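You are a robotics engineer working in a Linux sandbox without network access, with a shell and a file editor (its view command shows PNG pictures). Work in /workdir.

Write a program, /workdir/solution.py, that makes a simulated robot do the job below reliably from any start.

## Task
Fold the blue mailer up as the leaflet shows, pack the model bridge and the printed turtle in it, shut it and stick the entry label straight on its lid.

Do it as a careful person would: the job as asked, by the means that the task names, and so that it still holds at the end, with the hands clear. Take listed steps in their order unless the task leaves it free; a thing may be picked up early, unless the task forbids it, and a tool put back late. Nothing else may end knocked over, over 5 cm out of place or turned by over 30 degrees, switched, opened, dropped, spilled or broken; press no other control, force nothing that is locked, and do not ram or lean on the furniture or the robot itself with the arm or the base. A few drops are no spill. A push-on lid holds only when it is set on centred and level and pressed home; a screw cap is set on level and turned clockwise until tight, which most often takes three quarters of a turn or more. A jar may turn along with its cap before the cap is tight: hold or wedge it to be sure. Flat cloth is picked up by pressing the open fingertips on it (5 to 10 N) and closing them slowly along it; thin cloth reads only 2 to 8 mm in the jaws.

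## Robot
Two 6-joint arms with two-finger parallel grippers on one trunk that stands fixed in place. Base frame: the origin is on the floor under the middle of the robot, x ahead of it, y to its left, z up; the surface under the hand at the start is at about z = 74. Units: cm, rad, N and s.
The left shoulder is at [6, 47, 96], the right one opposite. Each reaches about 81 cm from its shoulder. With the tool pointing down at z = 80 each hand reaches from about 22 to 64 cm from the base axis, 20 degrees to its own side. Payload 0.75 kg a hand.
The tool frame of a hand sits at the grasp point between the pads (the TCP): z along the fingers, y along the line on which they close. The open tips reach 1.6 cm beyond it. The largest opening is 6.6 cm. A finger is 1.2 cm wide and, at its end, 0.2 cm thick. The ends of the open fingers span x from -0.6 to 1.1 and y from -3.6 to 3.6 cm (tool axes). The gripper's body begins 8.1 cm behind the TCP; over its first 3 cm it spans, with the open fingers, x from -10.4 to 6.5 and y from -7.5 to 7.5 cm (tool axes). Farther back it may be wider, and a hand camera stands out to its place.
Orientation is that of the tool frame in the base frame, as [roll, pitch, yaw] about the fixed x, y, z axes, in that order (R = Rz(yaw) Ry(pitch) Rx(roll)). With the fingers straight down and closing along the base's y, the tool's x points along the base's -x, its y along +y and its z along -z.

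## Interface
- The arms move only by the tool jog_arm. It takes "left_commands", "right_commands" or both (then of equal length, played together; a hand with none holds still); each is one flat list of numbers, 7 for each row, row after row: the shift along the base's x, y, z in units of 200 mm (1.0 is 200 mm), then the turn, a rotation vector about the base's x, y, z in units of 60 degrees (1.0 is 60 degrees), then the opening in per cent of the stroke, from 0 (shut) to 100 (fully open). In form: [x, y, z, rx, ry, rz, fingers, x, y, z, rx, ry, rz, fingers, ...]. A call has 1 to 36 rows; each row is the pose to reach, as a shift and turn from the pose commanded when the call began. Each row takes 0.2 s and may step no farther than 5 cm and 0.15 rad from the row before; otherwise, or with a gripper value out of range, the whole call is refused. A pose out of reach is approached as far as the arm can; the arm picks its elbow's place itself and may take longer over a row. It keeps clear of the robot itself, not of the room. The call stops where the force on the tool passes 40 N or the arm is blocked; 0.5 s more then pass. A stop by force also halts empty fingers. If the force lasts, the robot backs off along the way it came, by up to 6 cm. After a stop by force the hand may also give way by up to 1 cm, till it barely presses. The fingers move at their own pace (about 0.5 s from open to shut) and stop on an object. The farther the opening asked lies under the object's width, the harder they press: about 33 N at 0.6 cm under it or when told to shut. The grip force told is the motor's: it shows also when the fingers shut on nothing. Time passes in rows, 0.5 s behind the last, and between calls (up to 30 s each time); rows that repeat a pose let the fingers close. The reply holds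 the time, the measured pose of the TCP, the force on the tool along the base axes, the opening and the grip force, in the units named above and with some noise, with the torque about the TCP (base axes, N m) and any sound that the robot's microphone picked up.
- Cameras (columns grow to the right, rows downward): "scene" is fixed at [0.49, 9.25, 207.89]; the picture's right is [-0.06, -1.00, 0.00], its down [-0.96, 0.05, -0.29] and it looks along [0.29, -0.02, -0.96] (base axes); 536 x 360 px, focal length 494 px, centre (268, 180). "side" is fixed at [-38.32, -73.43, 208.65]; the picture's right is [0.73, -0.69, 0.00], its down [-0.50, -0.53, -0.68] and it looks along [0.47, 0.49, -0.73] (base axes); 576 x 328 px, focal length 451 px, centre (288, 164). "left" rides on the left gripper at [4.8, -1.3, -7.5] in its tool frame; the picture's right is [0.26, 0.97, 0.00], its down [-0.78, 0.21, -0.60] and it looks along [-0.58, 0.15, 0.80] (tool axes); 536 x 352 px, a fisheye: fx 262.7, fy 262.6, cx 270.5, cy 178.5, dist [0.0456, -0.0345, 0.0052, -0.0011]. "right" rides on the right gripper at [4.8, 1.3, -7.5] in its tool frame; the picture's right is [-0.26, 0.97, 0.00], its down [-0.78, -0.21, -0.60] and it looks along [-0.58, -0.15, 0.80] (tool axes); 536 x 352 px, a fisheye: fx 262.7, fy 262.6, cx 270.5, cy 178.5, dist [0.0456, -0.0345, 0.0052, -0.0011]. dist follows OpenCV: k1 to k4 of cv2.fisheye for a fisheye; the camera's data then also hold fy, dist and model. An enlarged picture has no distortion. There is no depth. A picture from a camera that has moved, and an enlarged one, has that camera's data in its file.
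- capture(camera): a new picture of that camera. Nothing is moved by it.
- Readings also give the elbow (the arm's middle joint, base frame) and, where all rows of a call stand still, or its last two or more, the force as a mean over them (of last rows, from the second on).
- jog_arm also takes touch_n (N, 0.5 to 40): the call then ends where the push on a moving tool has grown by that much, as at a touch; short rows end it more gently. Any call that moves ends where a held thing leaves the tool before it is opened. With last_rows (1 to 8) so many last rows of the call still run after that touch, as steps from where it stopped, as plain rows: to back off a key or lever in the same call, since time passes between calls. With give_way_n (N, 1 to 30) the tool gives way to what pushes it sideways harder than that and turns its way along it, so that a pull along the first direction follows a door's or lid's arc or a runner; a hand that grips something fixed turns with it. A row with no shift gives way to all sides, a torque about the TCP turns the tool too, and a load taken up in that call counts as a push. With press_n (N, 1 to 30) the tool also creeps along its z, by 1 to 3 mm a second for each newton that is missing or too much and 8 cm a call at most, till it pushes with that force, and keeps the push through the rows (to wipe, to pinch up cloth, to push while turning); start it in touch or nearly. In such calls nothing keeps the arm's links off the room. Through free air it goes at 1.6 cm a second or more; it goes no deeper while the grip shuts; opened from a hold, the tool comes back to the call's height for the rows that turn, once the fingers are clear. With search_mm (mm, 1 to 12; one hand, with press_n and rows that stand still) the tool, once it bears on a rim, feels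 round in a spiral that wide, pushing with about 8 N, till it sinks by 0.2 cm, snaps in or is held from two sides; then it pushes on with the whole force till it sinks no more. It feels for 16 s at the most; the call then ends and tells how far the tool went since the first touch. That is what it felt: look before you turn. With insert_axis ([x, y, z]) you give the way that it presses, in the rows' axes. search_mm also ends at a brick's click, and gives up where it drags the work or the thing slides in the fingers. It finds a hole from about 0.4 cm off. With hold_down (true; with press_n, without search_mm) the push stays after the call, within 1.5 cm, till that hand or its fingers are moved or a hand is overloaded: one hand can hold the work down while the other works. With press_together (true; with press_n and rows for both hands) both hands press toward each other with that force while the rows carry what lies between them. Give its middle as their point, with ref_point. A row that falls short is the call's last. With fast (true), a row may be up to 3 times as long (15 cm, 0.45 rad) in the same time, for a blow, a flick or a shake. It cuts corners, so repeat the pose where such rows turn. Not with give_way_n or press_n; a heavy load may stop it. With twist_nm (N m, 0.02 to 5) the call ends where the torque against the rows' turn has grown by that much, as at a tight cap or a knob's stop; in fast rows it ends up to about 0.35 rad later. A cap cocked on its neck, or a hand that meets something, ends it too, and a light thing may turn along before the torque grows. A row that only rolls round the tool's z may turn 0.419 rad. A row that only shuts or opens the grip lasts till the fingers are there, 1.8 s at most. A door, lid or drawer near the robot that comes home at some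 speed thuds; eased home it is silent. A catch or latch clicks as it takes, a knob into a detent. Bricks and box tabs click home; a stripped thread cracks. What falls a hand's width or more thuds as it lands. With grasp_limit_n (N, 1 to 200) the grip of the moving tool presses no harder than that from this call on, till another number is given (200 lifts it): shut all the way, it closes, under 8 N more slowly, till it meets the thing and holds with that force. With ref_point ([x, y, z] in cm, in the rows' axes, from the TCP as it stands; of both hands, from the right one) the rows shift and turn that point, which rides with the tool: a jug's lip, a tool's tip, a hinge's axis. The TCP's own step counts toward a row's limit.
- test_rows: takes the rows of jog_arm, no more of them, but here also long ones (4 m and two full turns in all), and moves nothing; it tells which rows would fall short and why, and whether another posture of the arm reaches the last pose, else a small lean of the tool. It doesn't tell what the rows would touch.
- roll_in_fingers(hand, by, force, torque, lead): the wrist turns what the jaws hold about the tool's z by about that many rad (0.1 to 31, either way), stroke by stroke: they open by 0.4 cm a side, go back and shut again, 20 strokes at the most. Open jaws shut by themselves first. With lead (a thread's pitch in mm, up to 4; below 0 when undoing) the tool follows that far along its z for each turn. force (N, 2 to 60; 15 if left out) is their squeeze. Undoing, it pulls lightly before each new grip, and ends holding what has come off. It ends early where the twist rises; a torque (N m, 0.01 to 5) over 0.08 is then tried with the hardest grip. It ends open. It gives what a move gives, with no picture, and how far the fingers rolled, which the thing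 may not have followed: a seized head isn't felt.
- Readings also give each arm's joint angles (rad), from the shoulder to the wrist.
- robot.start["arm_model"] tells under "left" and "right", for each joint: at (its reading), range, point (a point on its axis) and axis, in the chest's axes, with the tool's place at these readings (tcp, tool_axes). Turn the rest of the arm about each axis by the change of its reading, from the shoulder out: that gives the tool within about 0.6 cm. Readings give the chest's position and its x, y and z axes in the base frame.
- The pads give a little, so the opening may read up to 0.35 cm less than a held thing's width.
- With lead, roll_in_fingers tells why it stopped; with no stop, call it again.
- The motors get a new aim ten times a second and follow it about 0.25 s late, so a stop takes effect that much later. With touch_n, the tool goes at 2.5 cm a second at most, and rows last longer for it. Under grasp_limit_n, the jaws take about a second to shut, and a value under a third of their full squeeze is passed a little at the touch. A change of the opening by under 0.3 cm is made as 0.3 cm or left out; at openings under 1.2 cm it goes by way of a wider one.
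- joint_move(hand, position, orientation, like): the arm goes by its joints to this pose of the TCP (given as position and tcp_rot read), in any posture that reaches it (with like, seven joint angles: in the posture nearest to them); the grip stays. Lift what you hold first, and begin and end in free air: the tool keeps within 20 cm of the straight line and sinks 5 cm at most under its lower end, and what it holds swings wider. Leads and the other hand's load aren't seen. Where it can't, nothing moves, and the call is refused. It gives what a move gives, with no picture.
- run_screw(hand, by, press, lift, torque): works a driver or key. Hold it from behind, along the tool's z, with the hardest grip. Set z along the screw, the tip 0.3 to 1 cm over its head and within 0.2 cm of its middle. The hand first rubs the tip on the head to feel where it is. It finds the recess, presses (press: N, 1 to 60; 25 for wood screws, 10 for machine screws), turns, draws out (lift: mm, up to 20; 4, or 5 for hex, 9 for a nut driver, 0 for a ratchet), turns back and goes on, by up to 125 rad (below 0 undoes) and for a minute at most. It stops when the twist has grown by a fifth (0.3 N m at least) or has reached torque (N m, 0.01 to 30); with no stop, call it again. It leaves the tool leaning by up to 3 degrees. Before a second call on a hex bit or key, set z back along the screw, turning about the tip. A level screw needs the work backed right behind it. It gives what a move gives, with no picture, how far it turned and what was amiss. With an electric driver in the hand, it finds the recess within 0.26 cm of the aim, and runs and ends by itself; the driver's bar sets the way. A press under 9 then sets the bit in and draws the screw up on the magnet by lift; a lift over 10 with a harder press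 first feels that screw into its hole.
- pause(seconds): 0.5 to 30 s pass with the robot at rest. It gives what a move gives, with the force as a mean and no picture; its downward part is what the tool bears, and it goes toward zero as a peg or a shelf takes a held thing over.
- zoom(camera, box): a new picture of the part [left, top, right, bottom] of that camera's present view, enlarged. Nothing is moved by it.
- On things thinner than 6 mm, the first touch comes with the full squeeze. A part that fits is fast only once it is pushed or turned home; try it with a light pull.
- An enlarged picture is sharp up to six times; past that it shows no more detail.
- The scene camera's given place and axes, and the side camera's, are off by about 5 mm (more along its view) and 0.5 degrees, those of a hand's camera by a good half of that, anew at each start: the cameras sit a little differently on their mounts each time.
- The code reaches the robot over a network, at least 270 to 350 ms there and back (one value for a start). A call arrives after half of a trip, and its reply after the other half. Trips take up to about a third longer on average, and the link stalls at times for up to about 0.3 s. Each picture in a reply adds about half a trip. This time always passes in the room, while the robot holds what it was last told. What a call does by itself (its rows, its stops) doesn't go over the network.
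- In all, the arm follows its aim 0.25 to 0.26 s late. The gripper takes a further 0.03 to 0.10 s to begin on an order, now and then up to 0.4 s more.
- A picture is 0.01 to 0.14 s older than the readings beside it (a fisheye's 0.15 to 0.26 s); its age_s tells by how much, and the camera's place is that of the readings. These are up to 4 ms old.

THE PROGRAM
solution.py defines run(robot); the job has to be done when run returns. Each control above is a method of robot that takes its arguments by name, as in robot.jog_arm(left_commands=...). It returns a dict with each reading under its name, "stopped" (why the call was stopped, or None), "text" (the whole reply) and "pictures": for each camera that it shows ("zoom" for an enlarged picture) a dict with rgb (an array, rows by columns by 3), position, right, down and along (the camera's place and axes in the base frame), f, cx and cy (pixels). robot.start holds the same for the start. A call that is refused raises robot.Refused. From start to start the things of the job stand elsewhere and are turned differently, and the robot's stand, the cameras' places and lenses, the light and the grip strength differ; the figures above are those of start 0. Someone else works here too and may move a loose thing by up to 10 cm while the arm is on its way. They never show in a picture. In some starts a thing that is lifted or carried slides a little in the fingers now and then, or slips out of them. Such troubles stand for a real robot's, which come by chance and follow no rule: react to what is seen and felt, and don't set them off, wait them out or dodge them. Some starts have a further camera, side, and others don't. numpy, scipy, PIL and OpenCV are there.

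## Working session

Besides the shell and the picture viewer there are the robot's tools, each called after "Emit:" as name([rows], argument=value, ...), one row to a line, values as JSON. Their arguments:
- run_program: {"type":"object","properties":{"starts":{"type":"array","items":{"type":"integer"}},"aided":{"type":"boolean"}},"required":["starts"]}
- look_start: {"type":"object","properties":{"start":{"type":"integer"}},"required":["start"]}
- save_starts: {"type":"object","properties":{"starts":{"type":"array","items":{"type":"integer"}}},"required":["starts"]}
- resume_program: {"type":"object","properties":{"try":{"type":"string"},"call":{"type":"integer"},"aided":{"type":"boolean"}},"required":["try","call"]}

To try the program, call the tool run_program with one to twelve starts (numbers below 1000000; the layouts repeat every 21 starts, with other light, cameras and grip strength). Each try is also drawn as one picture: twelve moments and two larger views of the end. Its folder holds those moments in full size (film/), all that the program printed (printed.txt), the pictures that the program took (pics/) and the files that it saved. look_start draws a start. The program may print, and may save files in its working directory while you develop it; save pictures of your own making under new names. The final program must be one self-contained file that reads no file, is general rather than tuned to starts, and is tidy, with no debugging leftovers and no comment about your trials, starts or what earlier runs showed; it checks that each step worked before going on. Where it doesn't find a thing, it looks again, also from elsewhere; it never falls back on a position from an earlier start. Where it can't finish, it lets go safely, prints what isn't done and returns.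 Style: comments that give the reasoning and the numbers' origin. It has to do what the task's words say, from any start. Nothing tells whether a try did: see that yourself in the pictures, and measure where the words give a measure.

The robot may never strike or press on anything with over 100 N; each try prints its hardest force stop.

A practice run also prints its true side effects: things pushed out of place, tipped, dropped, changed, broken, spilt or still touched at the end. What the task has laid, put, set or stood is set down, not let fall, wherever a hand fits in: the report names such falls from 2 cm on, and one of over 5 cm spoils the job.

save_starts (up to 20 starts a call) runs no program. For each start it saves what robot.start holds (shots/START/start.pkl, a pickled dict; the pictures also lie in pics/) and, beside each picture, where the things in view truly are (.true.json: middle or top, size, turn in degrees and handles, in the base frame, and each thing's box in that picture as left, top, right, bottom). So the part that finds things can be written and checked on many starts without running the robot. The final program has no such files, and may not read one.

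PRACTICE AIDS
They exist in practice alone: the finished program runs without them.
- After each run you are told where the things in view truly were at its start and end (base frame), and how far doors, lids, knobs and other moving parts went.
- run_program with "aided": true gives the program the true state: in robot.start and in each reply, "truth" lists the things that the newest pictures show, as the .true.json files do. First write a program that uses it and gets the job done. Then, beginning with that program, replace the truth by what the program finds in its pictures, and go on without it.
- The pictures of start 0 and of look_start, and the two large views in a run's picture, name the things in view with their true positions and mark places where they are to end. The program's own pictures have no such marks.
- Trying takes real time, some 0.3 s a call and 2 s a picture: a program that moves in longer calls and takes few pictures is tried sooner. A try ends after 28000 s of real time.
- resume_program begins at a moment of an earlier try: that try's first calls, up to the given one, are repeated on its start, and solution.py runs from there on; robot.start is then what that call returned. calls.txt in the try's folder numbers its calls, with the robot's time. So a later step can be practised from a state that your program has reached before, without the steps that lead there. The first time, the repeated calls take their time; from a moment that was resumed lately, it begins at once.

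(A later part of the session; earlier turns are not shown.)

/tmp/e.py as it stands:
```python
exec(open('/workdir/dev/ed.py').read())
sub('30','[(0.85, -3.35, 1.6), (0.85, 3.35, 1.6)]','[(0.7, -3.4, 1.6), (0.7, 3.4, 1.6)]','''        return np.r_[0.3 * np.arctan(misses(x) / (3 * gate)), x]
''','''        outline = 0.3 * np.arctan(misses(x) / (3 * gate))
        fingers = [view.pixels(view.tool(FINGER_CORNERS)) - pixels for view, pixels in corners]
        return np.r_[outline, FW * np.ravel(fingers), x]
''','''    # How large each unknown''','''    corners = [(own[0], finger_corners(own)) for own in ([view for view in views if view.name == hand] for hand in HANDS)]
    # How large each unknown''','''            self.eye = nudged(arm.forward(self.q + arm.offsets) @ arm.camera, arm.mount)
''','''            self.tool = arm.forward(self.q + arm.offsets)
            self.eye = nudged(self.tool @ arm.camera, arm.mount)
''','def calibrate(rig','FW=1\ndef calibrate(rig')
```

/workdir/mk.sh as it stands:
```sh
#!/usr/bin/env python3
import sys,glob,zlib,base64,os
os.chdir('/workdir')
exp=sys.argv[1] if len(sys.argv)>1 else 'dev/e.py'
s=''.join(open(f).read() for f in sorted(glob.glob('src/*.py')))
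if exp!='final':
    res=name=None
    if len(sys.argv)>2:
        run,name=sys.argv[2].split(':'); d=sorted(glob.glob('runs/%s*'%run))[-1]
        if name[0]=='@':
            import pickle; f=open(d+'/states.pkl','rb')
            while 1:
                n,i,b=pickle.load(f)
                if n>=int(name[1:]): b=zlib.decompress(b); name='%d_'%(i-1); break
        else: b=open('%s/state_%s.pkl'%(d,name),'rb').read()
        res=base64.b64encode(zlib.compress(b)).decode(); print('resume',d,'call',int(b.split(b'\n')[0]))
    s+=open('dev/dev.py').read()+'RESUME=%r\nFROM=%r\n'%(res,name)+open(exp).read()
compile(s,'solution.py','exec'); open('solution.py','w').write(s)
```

```bash
cd /workdir && cat src/50_place.py src/60_job.py
```

```text
# ---------------------------------------------------------------- where to work
# No one place suits all folds: the arms' reach, the robot's platform, the feeder and the
# leaflet each rule out some. So the mailer is moved to where the next fold has room.

class Stage:
    """Moves that are made with the mailer in one place, and the room that they and the card need.

    `beside` are points in the base frame of which the shut box has to stay clear.
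    """

    def __init__(self, worker, moves, folds=None, beside=None):
        self.beside = beside
        poses = {hand: [pose for move in moves for pose in move.paths(worker).get(hand, [])] for hand in HANDS}
        self.tools = {hand: stacked([blend(a.tool, b.tool, share) for a, b in zip(own, own[1:] + own[-1:]) for share in (0, 0.5)])
                      for hand, own in poses.items() if own}
        bulk = {pose: pose.tool(hand_shape(hand, round(pose.gap)).points) for hand in HANDS for pose in poses[hand]}
        card = [] if folds is None else [Mailer(Frame(), folds).shape.points]
        self.points = lowest(np.vstack([*bulk.values(), *card]), 1.0)
        self.feet = np.vstack([FLOOR, *(pose.p for pose in bulk if pose.p[2] < 1)])
        # A pose's command lies about 1 mm a newton beyond it.
        lows = {pose: np.min(np.maximum((bulk[pose] + 0.1 * pose.force) @ V, (bulk[pose] + 0.1 * pose.force) @ UP - 21)) for pose in bulk}
        self.nearest = {hand: min(poses[hand], key=lows.get) for hand in self.tools}

    def ease(self, rig, frame):
        return min(rig[hand].ease(frame @ tools)[1].min() for hand, tools in self.tools.items())

    def margins(self, bench, frame):
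        """What is to spare with the mailer at `frame`, the cheapest sums first."""
        yield bench.on_table(frame(self.feet)) - 0.5
        yield self.ease(bench.rig, frame)
        yield bench.room.distance(frame(self.points)) - 0.4
        if self.beside is not None:
            yield SHUT_BOX.distance(frame.inv()(self.beside)) - 0.4
        for hand, pose in self.nearest.items():
            yield leeway(bench.rig[hand], pose.placed(frame))


def lowest(points, spacing):
    """The lowest point of each column: nothing overhangs, so the others need no check."""
    points = points[np.argsort(points[:, 2])]
    return points[np.unique(np.round(points[:, :2] / spacing), axis=0, return_index=True)[1]]


def nearest(points, others):
    """How near to the others, seen from above, those of `points` come that are low enough to touch a toy."""
    return np.linalg.norm(points[points[:, 2] < TABLE_Z + 4, None, :2] - others[:, :2], axis=2).min(initial=99)


def margin(bench, stages, frame, least=-np.inf):
    """What all the stages have to spare at `frame`; the sums stop once it is under `least`."""
    for spare in itertools.accumulate((m for stage in stages for m in stage.margins(bench, frame)), min):
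        if spare < least:
            break
    return spare


def best_place(bench, stages, enough=2.2):
    """Where the stages have most room, up to `enough`, preferring places near by and square to the robot."""
    def cost(place):
        return 0.02 * abs(place[2] + 90) + 0.02 * np.linalg.norm(place[:2] - bench.mailer.frame.p[:2])

    score, best = -np.inf, None
    places = block(range(24, 57, 2), range(-21, 34, 3), range(-130, -49, 10))
    for _ in range(3):                                # a coarse grid, then twice a finer one round its best
        for place in sorted(places, key=cost):
            if enough - cost(place) <= score:
                break
            worth = min(margin(bench, stages, on_table(*place), score + cost(place)), enough) - cost(place)
            if worth > score:
                score, best = worth, place
        places = best + block((-2, -1, 0, 1, 2), (-3, -1.5, 0, 1.5, 3), (-5, 0, 5))
    return on_table(*best)


def route(bench, goal, holder=None):
    """Frames, under 1 cm of travel apart, by which the mailer slides to `goal` clear of the room and in its holder's reach.

    The grid holds places of the flat blank's middle, about which it turns in the least room.
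    """
    def place(frame):
        return np.r_[frame(middle)[:2], frame.yaw]

    def spare(R):
        limits = [bench.room.distance(spots + outline @ R.T), bench.on_table(spots + (0.6 * FLOOR - middle) @ R.T)]
        if holder:
            limits.append(3 * bench.rig[holder].ease(Frame(spots[:, 0] + R @ grip.p, R @ grip.R))[1])
        return np.min(limits, axis=0)

    middle, low, size, counts = 3.3 * V, np.array([20, -36, 0]), np.array([2, 2, 7.5]), np.array([24, 40, 48])
    outline = lowest(Mailer(Frame(), bench.mailer.folds).shape.points, 2.0) - middle
    if holder:
        grip = FRONT_GRIP.of(holder).shifted(-middle).tool
        outline = np.vstack([outline, lowest(grip(hand_shape(holder, 0).points), 1.5)])
    spots = block(*(low[i] + size[i] * np.arange(counts[i]) for i in (0, 1)), [TABLE_Z])[:, None]
    spares = np.stack([spare(rz(yaw)) for yaw in size[2] * np.arange(counts[2])], -1).reshape(counts)
    toll = np.interp(spares, [-5, 0, 1, 2, 4], [500, 40, 6, 1.5, 0])
    toll[0] = toll[:, 0] = 1e4                        # only the turn wraps round
    steps = block(*3 * [(-1, 0, 1)]).astype(int)
    lengths = np.linalg.norm(steps, axis=1)
    first, last = (np.round((place(frame) - low) / size).astype(int) for frame in (bench.mailer.frame, goal))
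    ahead, before = np.full(counts, 1e6), None
    ahead[tuple(last % counts)] = 0
    while not np.array_equal(ahead, before):
        before = ahead
        ahead = np.minimum(ahead, toll + ndimage.grey_erosion(ahead, structure=-lengths.reshape(3, 3, 3), mode="wrap"))
    cells = [first]
    while ahead[tuple(cells[-1] % counts)] > 0:
        cells.append(cells[-1] + steps[np.argmin(ahead[tuple(((cells[-1] + steps) % counts).T)] + 0.99 * lengths)])
    end = place(goal)
    end[2] = size[2] * cells[-1][2] + wrap(end[2] - size[2] * cells[-1][2])
    way = np.array([place(bench.mailer.frame), *(low + size * cell for cell in cells[1:-1]), end])
    for _ in range(3):
        way[1:-1] = (way[:-2] + 2 * way[1:-1] + way[2:]) / 4
    along = np.r_[0, np.cumsum(np.linalg.norm(np.diff(way, axis=0) * (1, 1, 0.3), axis=1))]
    way = np.column_stack([np.interp(np.linspace(0, along[-1], int(along[-1]) + 2), along, part) for part in way.T])
    return [on_table(*spot) @ Frame(-middle) for spot in way]


DRAG_PRESS = 19                           # N; 0.45 of that is the card's friction on the table
STROKE = 16                               # cm at most, for the fingers creep over the card by a tenth of their way


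def stroke(bench, frames, spare=1.0, turns=(0,)):
    """Tracks for the fingertips of both hands, pressed on flat card, that slide it along the first of `frames`.

    The farther apart they press, the better the card follows a turn.
    """
    def track(hand, spot, R):
        poses = []
        for frame, way in zip(frames[:STROKE], np.gradient([frame(spot) for frame in frames], axis=0)):
            pose = Pose(frame(spot), R, 1.0, force=DRAG_PRESS * (0.45 * unit(way + 1e-3 * UP) - UP))
            q, ease = bench.rig[hand].ease(pose.tool)
            if (ease < 0.5 or bench.on_table(pose.p[None]) < 2 or leeway(bench.rig[hand], pose) < 0.8
                    or clearance(bench.rig[hand], q, 1, bench.room) < spare + 0.2
                    or raised and raised.gap(hand_shape(hand, 1), frame.inv() @ pose.tool) < spare):
                break
            poses.append(pose)
        return poses

    def tracks(hand):
        leans = [axes(turn - 90 * SIDE[hand], tilt) for turn in turns for tilt in (20, -3)]
        found = (max((track(hand, spot, R) for R in leans), key=len) for spot in spots)
        return [poses for poses in found if len(poses) > 1]

    def spots_on(slab):
        (u, v, _), (width, depth, _) = slab.mean(0), np.ptp(slab, axis=0)
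        across = (u - 5, u + 5) if width > 13 else [u] * int(width > 2)
        return block(across, (v - 2.5, v + 2.5) if depth > 8.5 else [v], [0.5])

    def worth(pair):
        return min(map(len, pair)) * (np.linalg.norm(pair[0][0].p - pair[1][0].p) - 8)

    slabs = Mailer(Frame(), bench.mailer.folds).slabs.values()
    if "lid" in bench.locked:
        spots, raised = block((-5.5, 5.5), [0.5], [WALL + 0.4]), None
    else:
        spots = [spot for slab in slabs if slab[:, 2].max() <= 0.8 for spot in spots_on(slab)]
        raised = [slab for slab in slabs if slab[:, 2].max() > 0.8]
        raised = raised and Shape(raised)
    for pair in sorted(itertools.product(*map(tracks, HANDS)), key=worth, reverse=True):
        if all(hand_shape("left", 1).gap(hand_shape("right", 1), left.tool.inv() @ right.tool) > 2 for left, right in zip(*pair)):
            return dict(zip(HANDS, zip(*zip(*pair))))
    if spare == 1.0:                                  # a tight place: with less to spare, and more ways to turn the hands
        return stroke(bench, frames, 0.5, (0, -25, 25))
    raise Trouble("the hands find no hold by which to slide the blank")


# ---------------------------------------------------------------- the job

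class Job(Bench):
    """The leaflet's steps. Each is looked at afterwards, and made again if it has not worked."""

    label_way = None                      # from which side and how steeply the hand takes the label

    def angle(self, *creases):
        return sum(self.mailer.folds[name] for name in creases)

    def stage(self, worker, moves, folds=None):
        return Stage(worker, moves, {**self.mailer.folds, **(folds or {})})

    def until(self, done, step, failure, tries=3):
        for _ in range(tries):
            if done():
                return
            try:
                step()
            except Trouble as trouble:
                print(f"Once more: {trouble}.")
                self.stand_back()
                self.look()
        if not done():
            raise Trouble(failure)

    def fold(self, worker, skill, expected, later=(), held=False):
        """Make room for a fold, make it, and see what came of it."""
        for _ in range(3):
            self.bring(self.stage(worker, skill()), later, OTHER[worker] if held else None)
            if self.approach(worker, skill()[0]):
                self.perform(worker, skill()[1:])
                self.look(expected)
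                return
        raise Trouble("the mailer does not lie still")

    def better_hand(self, *skills):
        """The hand that has more room to work with."""
        def room(hand):
            stages = [self.stage(hand, skill()) for skill in skills]
            return min(1.5, *(margin(self, [stage], best_place(self, [stage])) for stage in stages))

        return max(HANDS, key=room)

    def back_wall(self):
        def swing():
            self.until(lambda: self.angle(wing) > 13,
                       lambda: self.fold(hand, lift_wing, {wing: 24}, [self.stage(hand, raise_back_wall())]),
                       "the lid's wing does not come off the table", 4)
            self.fold(hand, lambda: raise_back_wall(self.angle(wing)),
                      {"back wall": 88, "lid": -52, "front wall": 15, wing: 20, "left back ear": -45, "right back ear": -45})

        hand = self.better_hand(lift_wing, raise_back_wall)
        wing = hand + " lid wing"
        self.until(lambda: self.angle("back wall") > 70, swing, "the back wall does not stay up")

    def front_wall(self):
        hand = self.better_hand(raise_front_wall)
        self.until(lambda: self.angle("front wall") > 60,
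                   lambda: self.fold(hand, raise_front_wall, {"front wall": 85, "left front ear": -12, "right front ear": -12}),
                   "the front wall does not stay up")

    def ears(self, hand):
        later = [self.stage(hand, skill()) for skill in (fold_front_ear, lift_side, raise_side, roll_side, lock_side)]
        for skill, ear in ((fold_back_ear, hand + " back ear"), (fold_front_ear, hand + " front ear")):
            self.until(lambda: self.angle(ear) > 72, lambda: self.fold(hand, skill, {ear: 88}, later, True),
                       f"the {ear} does not stay in")

    def side_wall(self, hand):
        def roll():
            self.until(lambda: self.angle(outer, top, inner) > 13,
                       lambda: self.fold(hand, lift_side, {inner: 20}, [raising, rolling], True),
                       f"the {hand} side flap does not come off the table", 4)
            self.until(lambda: self.angle(outer) > 30, lambda: self.fold(hand, raise_side, {outer: 45}, [rolling], True),
                       f"the {hand} side wall does not stay up")
            first, *rest = roll_side(self.angle(outer), self.angle(top, inner))
            self.bring(self.stage(hand, [first, *rest, *righting, *lock_side()]), holder=OTHER[hand])
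            if self.approach(hand, first):
                self.perform(hand, rest)
                if not 0.5 < self.rig[hand].read_gap < 1.6:
                    self.perform(hand, release_side())
                    raise Trouble(f"the {hand} side wall is not in the fingers")
                self.let_go()
                for first, *rest in filter(None, (righting, lock_side())):
                    self.travel(self.starts(hand, first), exactly=False, folds=home)
                    self.perform(hand, rest)
                self.perform(hand, release_side())
                self.look({**home, "back wall": 89})

        outer, top, inner = home = {f"{hand} {part}": 90 for part in ("outer wall", "wall top", "inner wall")}
        righting = [] if self.locked else right_back_wall()
        raising, rolling = self.stage(hand, raise_side()), self.stage(hand, roll_side() + righting + lock_side(), {outer: 45})
        clicks = self.rig.clicks
        self.until(lambda: self.angle(outer) > 75 and self.angle(top, inner) > 150, roll, f"the {hand} side wall springs open", 4)
        self.until(lambda: self.rig.clicks > clicks, lambda: self.fold(hand, press_ridge, {}, held=True),
                   f"the {hand} side wall's tab does not click")
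        self.lock(home)

    def lock(self, folds):
        """From now on these creases cannot move."""
        self.mailer = self.mailer.folded(folds)
        self.locked |= set(folds)

    def pack(self, toy):
        def places():
            self.look()
            return [self.mailer.frame @ toy.place @ Frame(R=rz(turn)) for turn in (0, 180)]

        def packed():
            self.park()
            middle, area = toy_patch(self.view("scene", self.mailer.frame.p, 25), toy)
            return area > 4 and self.in_box(middle)

        def put_in():
            self.toys[toy.name] = self.search(toy.name, lambda view: find_toy(view, toy))
            if not self.grip_for(toy, places()):
                self.set_aside(toy, self.mailer.shape.points)
                self.park()
            self.carry(toy, places)

        self.let_go()
        self.until(packed, put_in, f"the {toy.name} is not in the box")

    def wing(self, hand):
        name = hand + " lid wing"
        self.until(lambda: self.angle(name) > 82,
                   lambda: self.fold(hand, lambda: fold_wing(self.angle("lid")), {name: 91, "lid": self.angle("lid") - 5}, held=True),
                   f"the {name} does not stay in")

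    def tuck(self):
        self.until(lambda: self.angle("tuck flap") > 42,
                   lambda: self.fold("right", lambda: crease_tuck(self.angle("lid")), {"tuck flap": 56, "lid": -45}, held=True),
                   "the tuck flap does not take a crease")

    def plan_label(self):
        """Choose the way to take the label; one that the box has already been placed for is not changed lightly."""
        def worth(way):
            stage = Stage("right", take_label(*way))
            points = self.label(stage.points)
            spare = min(1.2, stage.ease(self.rig, self.label), room.distance(points) - 0.4, points[:, 2].min() - TABLE_Z,
                        leeway(self.rig["right"], stage.nearest["right"].placed(self.label)))
            return spare - 0.02 * way[1] - 0.005 * abs(way[0] - 45) + 0.3 * (way == self.label_way)

        self.look_at_label(self.view("scene", self.label.p, 30))
        room = Shape([PLATFORM, self.leaflet])
        self.label_way = max(itertools.product((-20, 0, 20, 45, 60), range(17, 66, 8)), key=worth)

    def labelling(self, before=()):
        """The stage for laying the label, which also leaves the hand room to take it from the feeder."""
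        moves = [*before, *(move.within(LABEL_ON_LID) for move in lay_label(self.label_way[0]) + rub_label())]
        return Stage("right", moves, self.mailer.folds, self.label(Stage("right", take_label(*self.label_way)).points))

    def lid(self):
        def shut():
            if self.angle("lid") < 0:                 # else the lid is in the way of a hold on the front wall
                self.park()
                self.plan_label()
                self.bring(self.labelling(hold_rim() + shut_lid(self.angle("lid"))), holder="left")
                self.let_go()
                self.look()
            if self.approach("right", Move(shut_lid(self.angle("lid"))[0].work, hold_rim()[0].hold)):
                self.perform("right", hold_rim() + shut_lid(self.angle("lid"))[1:])
                self.park()
                self.look({"lid": 91, "tuck flap": 88})

        self.until(lambda: self.angle("lid") > 84, shut, "the lid does not stay shut")
        self.lock({"lid": 91})

    def label_on_lid(self):
        self.park()
        self.look()
        place = self.mailer.frame @ LABEL_ON_LID
        return label_in(self.view("scene", place.p, 18), place)

    def stick_label(self):
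        def take():
            self.plan_label()
            if margin(self, [self.labelling()], self.mailer.frame) < 0:
                self.bring(self.labelling())
                self.park()
                self.look()
            first, *rest = take_label(*self.label_way)
            self.travel({"right": first.work[0].placed(self.label)})
            self.perform("right", rest, self.label)
            self.label_held = True

        def lay():
            if not self.label_held:
                take()
            side = self.label_way[0]
            unhidden = self.mailer
            if not any(self.approach("right", lay_label(side)[0].within(LABEL_ON_LID)) for _ in range(3)):
                raise Trouble("the mailer does not lie still")
            if apart(unhidden.frame, self.mailer.frame) < 0.8:            # then the look without hands was the truer one
                self.mailer = unhidden
            held = self.rig["right"].pose.tool @ label_grip(side, 0).tool.inv()
            slip = label_in(self.view("scene", held.p, 18), held)
            self.label_held = False
            if not slip:
                raise Trouble("the label is not in the fingers")
            if apart(slip, Frame()) < 1.6:            # picture and grip each err by about 1.5 degrees
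                slip = Frame(R=rz(slip.yaw / 2))
            self.perform("right", lay_label(side, slip)[1:], self.mailer.frame @ LABEL_ON_LID)

        self.until(self.label_on_lid, lay, "the label is not on the lid")
        first, *rest = (move.within(LABEL_ON_LID @ self.label_on_lid()) for move in rub_label())
        self.approach("right", first)
        self.perform("right", rest)
        stuck = self.label_on_lid()
        if not stuck or abs(stuck.yaw) > 6:
            raise Trouble("the label does not lie straight on the lid")

    def make_room_to_pack(self):
        self.lock({"front wall": 90, "back wall": 90})
        down = [Pose(toy.place.p + z * UP, axes(turn), toy.width) for toy, turn in zip(TOYS, (-90, 180)) for z in (0.5, 8)]
        self.bring(self.stage("left", [Move([pose.mirrored() for pose in down])]), holder="right")

    def steps(self):
        return [("find everything", self.survey),
                ("fold the back wall up", self.back_wall),
                ("fold the front wall up", self.front_wall),
                *((f"fold the {hand} ears in", functools.partial(self.ears, hand)) for hand in HANDS),
                *((f"fold and lock the {hand} side wall", functools.partial(self.side_wall, hand)) for hand in HANDS[::-1]),
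                ("bring the box within reach", self.make_room_to_pack),
                *((f"pack the {toy.name}", functools.partial(self.pack, toy)) for toy in TOYS),
                ("fold the lid's left wing", functools.partial(self.wing, "left")),
                ("crease the tuck flap", self.tuck),
                ("fold the lid's right wing", functools.partial(self.wing, "right")),
                ("shut the lid", self.lid),
                ("stick the label on", self.stick_label)]


def run(robot):
    job = Job(robot)
    steps = job.steps()
    try:
        while steps:
            steps[0][1]()
            del steps[0]
    except (Trouble, robot.Refused) as trouble:
        print(f"Stopped, because {trouble}. Not done: {'; '.join(name for name, _ in steps)}.")
        with contextlib.suppress(Trouble, robot.Refused):
            job.stand_back()
    else:
        print("The mailer is folded, packed, shut and labelled.")
```

```bash
cd /workdir && cat src/55_bench.py
```

```text
# ---------------------------------------------------------------- the bench

# From where each hand looks at the blank to learn its own errors: fingertips, camera's azimuth, tilt, bank.
# They span the postures of the folds, and are high enough for errors of 3 cm.
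LOOKS = [(11, 0, 17, 0, 0, 0), (10, 6, 12, 40, 5, 25), (17, 0, 12, 0, 25, 0), (16, -4, 12, -20, 30, 20),
         (6, -2, 12, 0, -12, 15), (7, -8, 14, -50, 0, 0), (3, -9, 15, -90, 0, 0), (11, -8, 12, -90, 0, -32),
         (7, -6, 12, -115, -15, -20)]


class Bench:
    """What lies where on the table, and the ways in which the hands look, travel and shift things."""

    def __init__(self, robot):
        self.robot = robot
        self.rig = Rig(robot)
        self.cameras = {name: Camera(self.rig, name, robot.start["pictures"][name]) for name in ("scene", *HANDS)}
        self.room = Shape([PLATFORM])
        self.table = self.leaflet = self.label = self.mailer = None
        self.toys = {}                    # name: frame, of those that lie on the table
        self.locked = set()               # creases that cannot move any more
        self.holds = {}                   # hand: the mailer's frame when it took hold of it
        self.label_held = False           # by the right hand

    # ---- looking

    def view(self, name, middle=None, size=None):
        """A new picture: of `size` cm round a point, or else of all that the camera sees well."""
        camera = self.cameras[name]
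        half = camera.size / 2 * (0.85 if name in HANDS else 1, 1)
        centre = camera.size / 2
        if middle is not None:
            half = np.minimum(half, half / half[1] * size / 2 / camera.grain(middle))
            centre = np.clip(camera.pixels(middle), half, camera.size - half)
        box = [int(n) for n in (*centre - half, *centre + half)]
        return View(self.rig, name, self.robot.zoom(camera=name, box=box)["pictures"]["zoom"])

    def search(self, what, find, *first):
        """Find a thing: in the view given, in the scene with the hands out of the way, then from each free hand."""
        def views():
            yield from first
            self.park()
            yield self.view("scene")
            for hand, (x, y) in itertools.product(set(HANDS) - set(self.holds), ((36, 35), (45, 15))):
                self.travel({hand: Pose((x, -SIDE[hand] * y, TABLE_Z + 25), axes(-90 * SIDE[hand], -20), OPEN)})
                yield self.view(hand)

        for view in views():
            found = find(view)
            if found is not None:
                return found
        raise Trouble(f"the {what} is nowhere to be seen")

    def survey(self):
        """Find everything, and learn the arms' and cameras' errors from the flat blank."""
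        self.park()
        view = self.view("scene")
        table = self.search("table", find_table, view)
        self.table = ConvexHull(table)
        self.leaflet = self.search("leaflet", lambda view: find_leaflet(view, table), view)
        self.look_at_label(view)
        for _ in range(3):
            flat = Mailer(on_table(35, 0, 0))
            self.mailer = self.search("blank", lambda view: find_mailer(view, flat, range(-180, 180, 3)))
            middle = self.mailer.frame(5 * V)
            views = [self.view("scene", middle, 50)]
            above = Frame(np.clip(middle, (33, -8, 0), (40, 8, TABLE_Z)), rz(-90))
            for hand in HANDS:
                for look in LOOKS:
                    pose = Move(Pose(look[:3], axes(*look[3:]), OPEN)).paths(hand)[hand][0].placed(above)
                    if self.rig[hand].ease(pose.tool)[1] > 0.5:
                        self.travel({hand: pose}, exactly=False)
                        views.append(self.view(hand))
                self.park()
            blank, miss = calibrate(self.rig, views, self.mailer.frame)
            self.mailer = Mailer(blank)
            self.look()
            if miss < 1.0 and apart(blank, self.mailer.frame) < 0.3:
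                self.look_at_label(self.view("scene", self.label.p, 30))
                return
        raise Trouble("the cameras do not agree on where the blank lies")

    def look_at_label(self, view):
        self.label = self.search("label", find_label, view)
        self.room = Shape([PLATFORM, self.leaflet, self.label(FEEDER), self.label(block((-3, 3), (-3.5, 3.5), (-6, 0)))])

    def look(self, expected=None):
        """Bring the model of the mailer up to date; `expected` names the creases that were just worked on."""
        expected, before = expected or {}, self.mailer
        guess = before.folded(expected)
        doubts = {name: (int(min(angle, before.folds[name])) - 20, int(max(angle, before.folds[name])) + 25)
                  for name, angle in expected.items()}
        loose = [name for name in guess.showing if name in expected or abs(guess.folds[name]) > 4 and name not in self.locked]
        doubts = {name: doubts[name] for name in doubts if name in loose}
        for again in (False, True):
            corners = np.vstack(list(guess.slabs.values()))
            views = [self.view("scene", (corners.min(0) + corners.max(0)) / 2, np.ptp(corners, axis=0).max() + 6)]
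            views += [self.view(hand) for hand in HANDS if np.linalg.norm(self.rig[hand].pose.p - guess.frame.p) < 35]
            for view in views if "lid" in self.locked else ():
                view.hide((guess.frame @ LABEL_ON_LID)(block((-3.5, 3.5), (-3.8, 3.5), [0])))
            self.mailer = fit_mailer(views, guess, loose, doubts)
            if expected and agreement(views[0], self.mailer) < 0.94:      # the fold may have failed altogether
                self.mailer = max(self.mailer, fit_mailer(views, before, loose, doubts), key=lambda fit: agreement(views[0], fit))
            if again or agreement(views[0], self.mailer) > 0.75:
                return
            guess = self.search("mailer", lambda view: find_mailer(view, guess, range(-60, 61, 3)), self.view("scene"))

    def look_at_toys(self):
        view = self.view("scene")
        for toy in TOYS:
            place = find_toy(view, toy)
            if place and not self.in_box(place.p):
                self.toys[toy.name] = place

    def in_box(self, point):
        return np.all(np.abs(self.mailer.frame.inv()((*point[:2], TABLE_Z))[:2]) < (HALF_U - 1, HALF_V))

    def on_table(self, points):
        """How far inside the table's edge a set of points lies, or each of several sets."""
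        return -(points[..., :2] @ self.table.equations[:, :2].T + self.table.equations[:, 2]).max(axis=(-2, -1))

    # ---- moving the hands

    def shapes(self, but=None, folds=None):
        """All that a hand has to keep clear of."""
        toys = [self.toys[toy.name](toy.bulk) for toy in TOYS if toy.name in self.toys and toy is not but]
        mailer = self.mailer.folded(folds) if folds else self.mailer
        return [Shape(self.room.parts + toys)] + ([mailer.shape] if mailer else [])

    def travel(self, goals, exactly=True, folds=None):
        """Take hands through free air to poses in the base frame; `folds` are what the other hand holds folded."""
        for leg in Traffic(self.rig, self.shapes(folds=folds)).legs(goals, self.holds or folds):
            if not self.rig.move(leg, step=2.5, swing=True, rest=1, free=True):
                raise Trouble("a hand was stopped on its way")
        for _ in range(3 * exactly):
            if not any(self.rig[hand].doubt > 0.25 and np.linalg.norm(self.rig[hand].pose.p - goal.p) > 0.4
                       for hand, goal in goals.items()):
                break
            self.rig.move(goals, rest=1, free=True)

    def park(self, hands=HANDS):
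        goals = {hand: parked(hand).opened(self.rig[hand].gap) for hand in hands
                 if hand not in self.holds and np.linalg.norm(self.rig[hand].target.p - parked(hand).p) > 5}
        if goals:
            self.travel(goals, exactly=False)

    def placed(self, worker, move, frame=None):
        """A move in the base frame. A hand that holds the mailer stays where it took hold."""
        return {hand: [pose.placed(self.holds.get(hand) or frame or self.mailer.frame) for pose in poses]
                for hand, poses in move.paths(worker).items()}

    def starts(self, worker, move):
        return {hand: poses[0] for hand, poses in self.placed(worker, move).items()}

    def approach(self, worker, move):
        """Go to where a fold begins, and look once more from there. Returns whether the fold can go ahead."""
        frame, goals = self.mailer.frame, self.starts(worker, move)
        self.travel(goals)
        self.look()
        return apart(frame, self.mailer.frame) < 1.0 and all(np.linalg.norm(self.rig[hand].pose.p - goal.p) < 1.5
                                                             for hand, goal in goals.items())

    def perform(self, worker, moves, frame=None):
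        """Make moves; one that is stopped well short of its end is taken up once more from where it has got to."""
        for move in moves:
            paths = self.placed(worker, move, frame)
            for _ in range(2):
                if self.rig.move(paths, **move.options) or all(self.rig[hand].miss(paths[hand][-1]) < 3 for hand in paths):
                    break
                paths = {hand: poses[np.argmin([self.rig[hand].miss(pose) for pose in poses]):] for hand, poses in paths.items()}
            else:
                raise Trouble("a hand was stopped in the midst of a fold")

    def take_hold(self, hand):
        """Have this hand grip the front wall and press the mailer down by it."""
        if hand in self.holds:
            return
        grips = [Stage(worker, grip_front_wall(), self.mailer.folds) for worker in (OTHER[hand], hand)]
        if margin(self, grips[:1], self.mailer.frame) < 0.2 < margin(self, grips[1:], self.mailer.frame):
            self.take_hold(OTHER[hand])               # it is out of this hand's reach and has to be handed over
            self.slide(OTHER[hand], best_place(self, grips))
        self.let_go()
        first, *rest = grip_front_wall()
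        self.travel({OTHER[hand]: standing_by(OTHER[hand])}, exactly=False)
        if not any(self.approach(OTHER[hand], first) for _ in range(3)):
            raise Trouble("the mailer does not lie still")
        self.perform(OTHER[hand], rest)
        self.holds[hand] = self.mailer.frame
        self.mailer = self.mailer.folded({"front wall": 90})
        self.look()

    def let_go(self):
        for hand in list(self.holds):
            self.perform(OTHER[hand], release_front_wall())
            del self.holds[hand]

    def stand_back(self):
        """Get the hands clear after a step has been broken off; only the label stays in the fingers."""
        for hand, arm in self.rig.arms.items():
            if arm.laden:
                self.rig.move({hand: arm.target.raised(TABLE_Z + 0.5 - arm.target.p[2])}, touch_n=15)
                arm.laden = False
                self.rig.move({hand: arm.pose.opened(arm.read_gap + 0.8)}, rest=2)
            if hand in self.holds or hand == "right" and self.label_held:
                continue
            if arm.gap < 1:                           # wide enough for a folded wall to lose its spring
                self.rig.move({hand: arm.pose.opened(min(arm.read_gap + 3.5, OPEN))}, rest=2, grasp_limit_n=200)
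            if self.mailer and self.mailer.shape.distance(arm.pose.p[None]) < 4:
                self.draw_back(hand)
        self.park()                                   # before letting go, lest a finger take the mailer along
        self.let_go()
        self.park()

    def draw_back(self, hand):
        """Draw a hand back along its fingers, which frees them however the card lies round them."""
        traffic = Traffic(self.rig, [self.room])
        for pose in map(self.rig[hand].target.backed, (7, 5, 3)):
            with contextlib.suppress(OutOfReach):
                if traffic.is_free(traffic.start, {hand: [pose]}, least=0.5):
                    self.rig.move({hand: pose})
                    return

    # ---- moving things

    def bring(self, stage, later=(), holder=None):
        """Have the mailer lie where a stage has room, and if it can be the `later` ones too."""
        stages = [stage] + ([Stage(OTHER[holder], grip_front_wall())] if holder else [])
        for least in (0.9, 0.4, 0.1, 0.1):
            stay = margin(self, stages, self.mailer.frame) > least
            goal = self.mailer.frame if stay else best_place(self, [*stages, *later])
            if later and not stay and margin(self, [*stages, *later], goal) < 1.5:
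                goal = best_place(self, stages)
            stay = apart(goal, self.mailer.frame) < 0.4
            frames = [] if stay else route(self, goal, holder)
            outline = lowest(self.mailer.frame.inv()(self.mailer.shape.points), 2.0)
            self.clear_toys(np.vstack([goal(stage.points) for stage in stages] + [frame(outline) for frame in frames]))
            if holder:
                self.take_hold(holder)
            if stay:
                return
            if holder:
                self.slide(holder, goal)
            else:
                self.drag(goal)
        if margin(self, stages, self.mailer.frame) < -0.4:
            raise Trouble("there is no room on the table for the next fold")

    def drag(self, goal):
        """Press the fingertips of both hands on the card and slide it to `goal`, stroke by stroke."""
        for _ in range(16):
            frame, frames = self.mailer.frame, route(self, goal)
            tracks = stroke(self, frames)
            self.travel({hand: track[0].raised(2) for hand, track in tracks.items()})
            self.look()
            if apart(frame, self.mailer.frame) > 1.0:
                continue
            self.rig.move({hand: [track[0].raised(0), track[0].pushing(-DRAG_PRESS * UP)] for hand, track in tracks.items()})
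            through = self.rig.move(tracks, step=0.6, rest=2)
            self.rig.move({hand: self.rig[hand].pose.raised(3) for hand in HANDS})
            self.mailer = Mailer(frames[len(tracks["left"]) - 1] if through else frame, self.mailer.folds)
            self.look()
            if len(tracks["left"]) >= len(frames) - 1:
                return

    def slide(self, hand, goal):
        """Move the mailer by its front wall."""
        self.travel({OTHER[hand]: standing_by(OTHER[hand])}, exactly=False)
        hold = self.mailer.frame.inv() @ self.holds[hand]
        grip = FRONT_GRIP.raised(0.25).of(hand)       # only a press that begins with a way down overcomes the joints' friction
        self.rig.move({hand: [grip.placed(frame @ hold) for frame in route(self, goal, hand)]}, step=1.5, rest=2)
        self.holds[hand] = goal @ hold
        self.perform(OTHER[hand], [Move(hold=FRONT_GRIP)])
        self.mailer = Mailer(goal, self.mailer.folds)
        self.look()

    def clear_toys(self, points):
        """Set a toy aside if the card or a hand is going to come near it."""
        self.look_at_toys()
        for toy in TOYS:
            if toy.name in self.toys and nearest(points, self.toys[toy.name](toy.bulk)) < 2.5:
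                self.set_aside(toy, points)

    def set_aside(self, toy, points):
        """Take a toy to the far left, clear of `points` and where it is easy to pick up again."""
        self.let_go()
        self.park(["right"])
        others = np.vstack([self.mailer.shape.points] + [self.toys[name].p for name in self.toys if name != toy.name])
        spots = [spot for spot in block(range(30, 57, 2), range(20, 53, 2), [TABLE_Z])[:, None]
                 if self.on_table(spot) > 6 and self.room.distance(spot) > 10 and nearest(others, spot) > 9]
        if not spots:
            raise Trouble(f"there is no room to set the {toy.name} aside")
        (x, y, _), = max(spots, key=lambda spot: min(nearest(points, spot), 8) + min(spot[0, 1], 46) - 0.2 * abs(spot[0, 0] - 46))
        self.carry(toy, lambda: [on_table(x, y, yaw) for yaw in (0, 180, 30, 210, -30, 150)], skews=range(-45, 46, 15))

    def grip_for(self, toy, places, skews=(0,)):
        """The left hand's best grip across a toy and the best of `places` to set it down at, if there are any.

        A skewed grip reaches more, but leaves the toy turned in the fingers.
        """
        def spare(pose):
            poses = [pose.raised(height) for height in (0, 4, 8)]
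            angles, ease = arm.ease(stacked([pose.tool for pose in poses]))
            if ease.min() < -0.3:
                return -9
            return min(1.5, ease.min() + 0.3, *(leeway(arm, pose) - 0.4 for pose in poses),
                       *(clearance(arm, q, pose.gap, shape) + 0.8 for q in angles for shape in shapes))

        def cost(skew, tilt):
            return 0.025 * (abs(skew) + abs(tilt))

        arm, shapes, score, best = self.rig["left"], self.shapes(but=toy), -np.inf, None
        leans = sorted(itertools.product(skews, (-36, -24, -12, 0, 12, 24, 36, 44, 52)), key=lambda lean: cost(*lean))
        for (skew, tilt), turn in itertools.product(leans, (0, 180)):
            if 1.5 - cost(skew, tilt) <= score:
                break
            grip = Pose((0, 0, 0.45), axes(turn + skew, tilt), min(toy.width + 2.2 + abs(skew) / 25, OPEN))
            taking = spare(grip.placed(self.toys[toy.name]))
            for place in places if taking > 0 else ():
                least = min(taking, spare(grip.opened(toy.width).placed(place)))
                if least > 0 and least - cost(skew, tilt) > score:
                    score, best = least - cost(skew, tilt), (grip, place)
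        return best

    def carry(self, toy, places, skews=(0,)):
        """Take a toy from the table and set it down at one of the frames that `places` gives."""
        hand, arm = "left", self.rig["left"]
        for _ in range(4):
            self.toys[toy.name] = self.search(toy.name, lambda view: find_toy(view, toy), self.view("scene"))
            choices = places()
            grip, place = self.grip_for(toy, choices, skews) or (None, None)
            if not grip:
                raise Trouble(f"the hand cannot get at the {toy.name}")
            self.travel({hand: grip.placed(self.toys[toy.name]).raised(3)})
            lying = find_toy(self.view(hand), toy) or find_toy(self.view("scene"), toy)
            if not lying or np.linalg.norm(lying.p - self.toys[toy.name].p) > 1.5:
                self.park([hand])
                continue
            take = grip.placed(Frame(lying.p, rz(wrap(lying.yaw - self.toys[toy.name].yaw, 180)) @ self.toys[toy.name].R))
            self.rig.move({hand: [take.raised(2), take]}, rest=1)
            self.rig.move({hand: take.opened(0)}, rest=4, grasp_limit_n=20)
            arm.laden = True
            del self.toys[toy.name]
            try:
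                if not self.rig.move({hand: take.opened(0).raised(2)}) or arm.read_gap < toy.width - 1.5:
                    raise Trouble(f"the {toy.name} is not in the fingers")
                height = 7.5 if self.in_box(place.p) else 2.5
                self.travel({hand: grip.placed(place).opened(0).raised(height)})
                put = grip.placed(places()[choices.index(place)]).opened(0)
                self.rig.move({hand: [put.raised(height), put]}, rest=2)
            except Trouble as trouble:
                if arm.read_gap > 1:
                    raise
                print(f"Once more: {trouble}.")
                arm.laden = False
                self.park([hand])
                continue
            arm.laden = False
            self.rig.move({hand: put.opened(arm.read_gap + 0.8)}, rest=2)
            self.rig.move({hand: put.opened(arm.gap).raised(height + 0.5)}, grasp_limit_n=200)
            if not self.in_box(place.p):
                self.toys[toy.name] = place
            return
        raise Trouble(f"the {toy.name} could not be carried")
```

```bash
cd /workdir && cat dev/dev.py dev/e.py; cat dev/ed.py; cat /tmp/dryall.out
```

```text
import pickle, base64, zlib, time, traceback, sys
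np.set_printoptions(suppress=True,precision=1,linewidth=200)
DRY=globals().get('DRY',False)
LOG=sys.stdout if DRY else open('log.txt','w',buffering=1)
TRACE=open('trace.txt','w',buffering=1)
def log(*a): print(*a,file=LOG); print(*a,file=TRACE)
def ab(n): return 'lid' if n=='lid' else ''.join(w[0] for w in n.split())
class Counter:
    def __init__(s,robot,n=0): s._r=robot; s.n=n; s.T={}; s.fresh={}; s.clock=0; s.pics=[]
    def __getattr__(s,k):
        f=getattr(s._r,k)
        if k in('start','Refused') or not callable(f): return f
        def g(**kw):
            s.n+=1; r=f(**kw); s.clock=r.get('clock',s.clock)
            if k=='jog_arm':
                s.fresh={}; t=' '.join(l for l in r['text'].split('\n') if not l.startswith(("left_", "right_", "chest", "clock", "left joints", "right joints", "stops so"))).strip()
                if t and not DRY: log('  !!',s.n,t[:130].replace('the force on the tool passed its limit','FORCE').split('(the readings')[0])
            else:
                for t in r.get('truth',[]): s.T[t['name']]=s.fresh[t['name']]=t
            return r
        return g
class _P(pickle.Pickler):
    def persistent_id(s,o):
        if isinstance(o,Counter): return 'robot'
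        if isinstance(o,type) and globals().get(o.__name__) is o and o.__module__==Counter.__module__: return o.__name__
def mark(name,robot,obj):
    with open('state_%s.pkl'%name,'wb') as f: f.write(b'%d\n'%robot.n); _P(f).dump(obj)
def restore(robot):
    import io
    f=io.BytesIO(zlib.decompress(base64.b64decode(RESUME))); robot.n=int(f.readline())
    u=pickle.Unpickler(f); u.persistent_load=lambda k: robot if k=='robot' else globals()[k]
    return u.load()
Arm.doubt=.3; Bench.label_held=False
def fs(F): return '(%.1f %.1f %.0f)'%(*F.p[:2],F.yaw)
def wrapm(cls,name,after):
    old=getattr(cls,name)
    def f(s,*a,**k):
        r=old(s,*a,**k); after(s,r,*a,**k); return r
    setattr(cls,name,f)
LOOKLOG=[]
def spy(job):
    R=job.robot; G=globals(); fit=G['fit_mailer']; last={}
    def on_view(s,v,*a): v.call=R.n; v.arms={h:(s.rig[h].q.copy(),s.rig[h].read_gap) for h in HANDS}
    wrapm(Bench,'view',on_view)
    def fit2(views,m,loose,doubts):
        t=time.process_time(); r=m if DRY else fit(views,m,loose,doubts); last.update(t=time.process_time()-t,loose=loose,doubts=doubts,ag=agreement(views[0],r))
        fr=lambda m:((*m.frame.p[:2],m.frame.yaw),m.folds)
        if not DRY:
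            with open('looks.pkl','ab') as f: pickle.dump(dict(views=[(v.name,v.call,v.arms) for v in views],guess=fr(m),fit=fr(r),loose=loose,doubts=doubts,truth=dict(R.fresh),K=getattr(job,'K',None) and (job.K.p,job.K.R),cal=({h:(job.rig[h].offsets,job.rig[h].mount) for h in HANDS},job.rig.scene_mount)),f)
        return r
    G['fit_mailer']=fit2
    def on_look(s,r,expected=None,*a,**k):
        m=R.fresh.get('blue mailer'); M=s.mailer; txt=''; bad=last['ag']<.8
        if m:
            T=on_table(*m['centre'][:2],m['yaw'])
            if not hasattr(s,'K'): s.K=M.frame@T.inv()
            e=(s.K@T).inv()@M.frame; txt='e(%.1f %.1f %.0f)'%(*e.p[:2],e.yaw)+(' TILT %d'%m['tilt'] if m['tilt']>1 else ''); bad|=np.abs(e.p).max()>.35 or abs(e.yaw)>2 or m['tilt']>1
        for n in PANELS:
            t=R.fresh.get('blue mailer '+n,{}).get('now'); a=M.folds[n]; off=t is not None and abs(t-a)>(25 if 'wing' in n and a<50 else 14); bad|=off
            if n in (expected or()) or off: txt+=' %s=%.0f'%(ab(n),a)+('' if t is None else '/%.0f'%t)+'*'*int(off)
        line='  %s %d %s a%.2f %s'%('L' if expected else 'l',R.n,fs(M.frame),last['ag'],txt)
        log(line) if expected or bad else print(line,file=TRACE)
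    wrapm(Bench,'look',on_look)
    wrapm(Bench,'drag',lambda s,r,g: log('  drag',R.n,fs(g),'got',fs(s.mailer.frame)))
    wrapm(Bench,'slide',lambda s,r,h,g: log('  slide',R.n,fs(g),'got',fs(s.mailer.frame)))
    wrapm(Bench,'carry',lambda s,r,t,p,**k: log('  carried',R.n,t.name,fs(s.toys[t.name]) if t.name in s.toys else 'box'))
    li=G['label_in']
    def li2(v,f): r=li(v,f); log('  label_in',R.n,r and fs(r)); return r
    G['label_in']=li2
    def on_move(s,ok,paths,**k):
        F=job.mailer.frame if job.mailer else Frame()
        print('    m',R.n,sys._getframe(2).f_code.co_name,' | '.join('%s %s e%s F%s g%.1f'%(h[0],F.inv()(s[h].target.p),F.R.T@(s[h].pose.p-s[h].target.p),np.round(F.R.T@s[h].force).astype(int),s[h].read_gap) for h in HANDS if h in paths or s[h].push.any()),file=TRACE)
    wrapm(Rig,'move',on_move)
    def keep(*a,**k):
        if DRY: return
        import io
        j=copy.copy(job); j.mailer=job.mailer and Mailer(job.mailer.frame,job.mailer.folds); f=io.BytesIO(); f.write(b'%d\n'%R.n); _P(f).dump(j)
        with open('states.pkl','ab') as g: pickle.dump((R.n,getattr(job,'step',0),zlib.compress(f.getvalue())),g)
    wrapm(Rig,'move',keep); wrapm(Bench,'look',keep)
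    G['print']=lambda *a,file=None,**k: __import__('builtins').print(*a,file=file,**k) if file else log('  P',R.n,*a)

def snap(job,name,point,size,tag):
    cam=job.cameras[name]
    if name in HANDS: cam.q=job.rig[name].q
    cam.place(); v=job.view(name,np.asarray(point,float),size); cv2.imwrite('v%s.png'%tag,np.uint8(v.rgb[...,::-1]))
def steps(robot,job,stop=99):
    t0=time.time()
    for i,(name,step) in enumerate(job.steps()):
        if RESUME and i<=int(FROM.split('_')[0]) or i>stop: continue
        job.step=i
        try: step()
        except Exception as e:
            log('FAIL',i,name,robot.n,repr(e),' < '.join('%s:%d'%(f.name,f.lineno) for f in traceback.extract_tb(e.__traceback__)[:0:-1] if f.name not in('f','until','<lambda>'))); return False
        mark(i,robot,job); log('== %d: call %d, %.0f s sim, %.0f real'%(i,robot.n,robot.clock,time.time()-t0))
    return True
def begin(robot):
    if not RESUME and not DRY: pickle.dump(robot.start,open('start.pkl','wb'))
    robot=Counter(robot); job=restore(robot) if RESUME else Job(robot); spy(job); return robot,job
def truth(job,tag,side='left',pic=True):
    R=job.robot; R.fresh.clear(); p=job.mailer.frame((SIDE[side]*8,0,3))
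    snap(job,'scene',p,14,tag)
    log('  T',R.n,tag,' '.join('%s=%.0f'%(ab(n[12:]),t['now']) for n,t in R.fresh.items() if 'now' in t and OTHER[side] not in n and ab(n[12:]) not in('llw','rlw','lid','tf')),'tilt',R.fresh.get('blue mailer',{}).get('tilt'))
def where(job,tag,size=24,names=('lid','tuck flap','front wall')):
    R=job.robot; R.fresh.clear(); snap(job,'scene',job.mailer.frame((0,0,5)),size,tag); m=R.fresh['blue mailer']; T=job.mailer.frame.inv()@job.K@on_table(*m['centre'][:2],m['yaw'])
    log('  W',R.n,tag,fs(T),'tilt',m['tilt'],' '.join('%s=%.0f'%(ab(n),R.fresh.get('blue mailer '+n,{}).get('now',-99)) for n in names))
@functools.lru_cache(None)
def _sdf():
    chart, flat = Chart((-30, -20), (30, 35), 40), Mailer(Frame()); mask = chart.drawn(flat.slabs.values())
    return chart,(cv2.distanceTransform(1 - mask, cv2.DIST_L2, 0) - cv2.distanceTransform(mask, cv2.DIST_L2, 0)) / chart.scale
def tiperr(v,F):
    chart,beyond=_sdf(); px,out=v.card_edges(); eye=v.eye; d=lambda px: sample(beyond, chart.cells(F.inv()(v.points(px, TABLE_Z + CARD))))
    g=np.linalg.norm(v.points(px + out, TABLE_Z) - v.points(px, TABLE_Z), axis=1); k=(np.abs(d(px))<1.5)&(g<.5)&(d(px+out)-d(px)>.6*g); px,g=px[k],g[k]
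    def f(x): v.eye=nudged(eye,x*[1,1,1,.05,.05,.05]); return np.r_[np.arctan((d(px)/g+.45)/2)*2,x]
    x=least_squares(f,np.zeros(6),lambda x:approx_fprime(x,f,.01)).x; m1=np.median(np.abs(f(x))); tip=v.tool(TIP)
    return 'n%d m%.2f true-believed %s rot %s'%(len(px),m1,np.round(F.R.T@(v.eye(eye.inv()(tip))-tip),2).tolist(),np.degrees(F.R.T@to_rotvec(v.eye.R@eye.R.T)))
def run(robot):
    steps(*begin(robot))
def sub(p,*pairs):
    p=p if p.startswith('/') else __import__('glob').glob('/workdir/src/%s*.py'%p)[0]
    s=open(p).read()
    for a,b in zip(pairs[::2],pairs[1::2]):
        assert a in s,(p,a); s=s.replace(a,b,1)
    open(p,'w').write(s)
def cut(p,a,b,new):
    p=p if p.startswith('/') else __import__('glob').glob('/workdir/src/%s*.py'%p)[0]
    s=open(p).read(); i=s.index(a); j=s.index(b,i) if b else len(s); open(p,'w').write(s[:i]+new+s[j:])
```

```bash
cd /workdir && sleep 560; cat /tmp/dryall.out; ls -lt /tmp/dry_*.txt | head -3
```

```text
0: d2 s5 c4 r0 OK call 519, 1085 s sim, 41 real 
1: d3 s5 c4 r0 OK call 554, 1146 s sim, 54 real 
2: d2 s4 c4 r0 OK call 490, 1043 s sim, 36 real 
3: d3 s9 c3 r0 OK call 543, 1103 s sim, 57 real 
4: d3 s4 c3 r0 OK call 536, 1121 s sim, 45 real 
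5: d3 s9 c4 r0 OK call 577, 1229 s sim, 71 real 
6: d2 s7 c4 r0 OK call 514, 1098 s sim, 43 real 
7: d3 s10 c3 r0 OK call 549, 1145 s sim, 57 real 
8: d2 s4 c4 r0 OK call 496, 1059 s sim, 32 real 
9: d3 s5 c4 r0 OK call 510, 1055 s sim, 39 real 
10: d2 s7 c4 r0 OK call 528, 1114 s sim, 44 real 
11: d3 s6 c4 r0 OK call 559, 1157 s sim, 52 real 
12: d2 s4 c2 r0 OK call 480, 1011 s sim, 38 real 
13: d2 s4 c4 r0 OK call 497, 1047 s sim, 35 real 
14: d2 s8 c3 r0 OK call 539, 1124 s sim, 53 real 
15: d2 s6 c4 r0 OK call 523, 1092 s sim, 45 real 
16: d2 s4 c4 r0 OK call 493, 1039 s sim, 35 real 
17: d2 s6 c4 r0 OK call 520, 1105 s sim, 41 real 
18: d3 s5 c4 r0 OK call 522, 1107 s sim, 44 real 
19: d3 s7 c4 r0 OK call 534, 1117 s sim, 51 real 
20: d2 s4 c3 r0 OK call 495, 1043 s sim, 38 real 
-rw-r--r-- 1 agent agent 1833 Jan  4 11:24 /tmp/dry_20.txt
-rw-r--r-- 1 agent agent 2071 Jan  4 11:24 /tmp/dry_19.txt
-rw-r--r-- 1 agent agent 1992 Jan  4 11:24 /tmp/dry_18.txt
```

```bash
cd /workdir && ./mk.sh && wc -l solution.py && df -h /workdir | tail -1
```

```text
2341 solution.py
/dev/vda        252G  8.2G   74G  10% /
```

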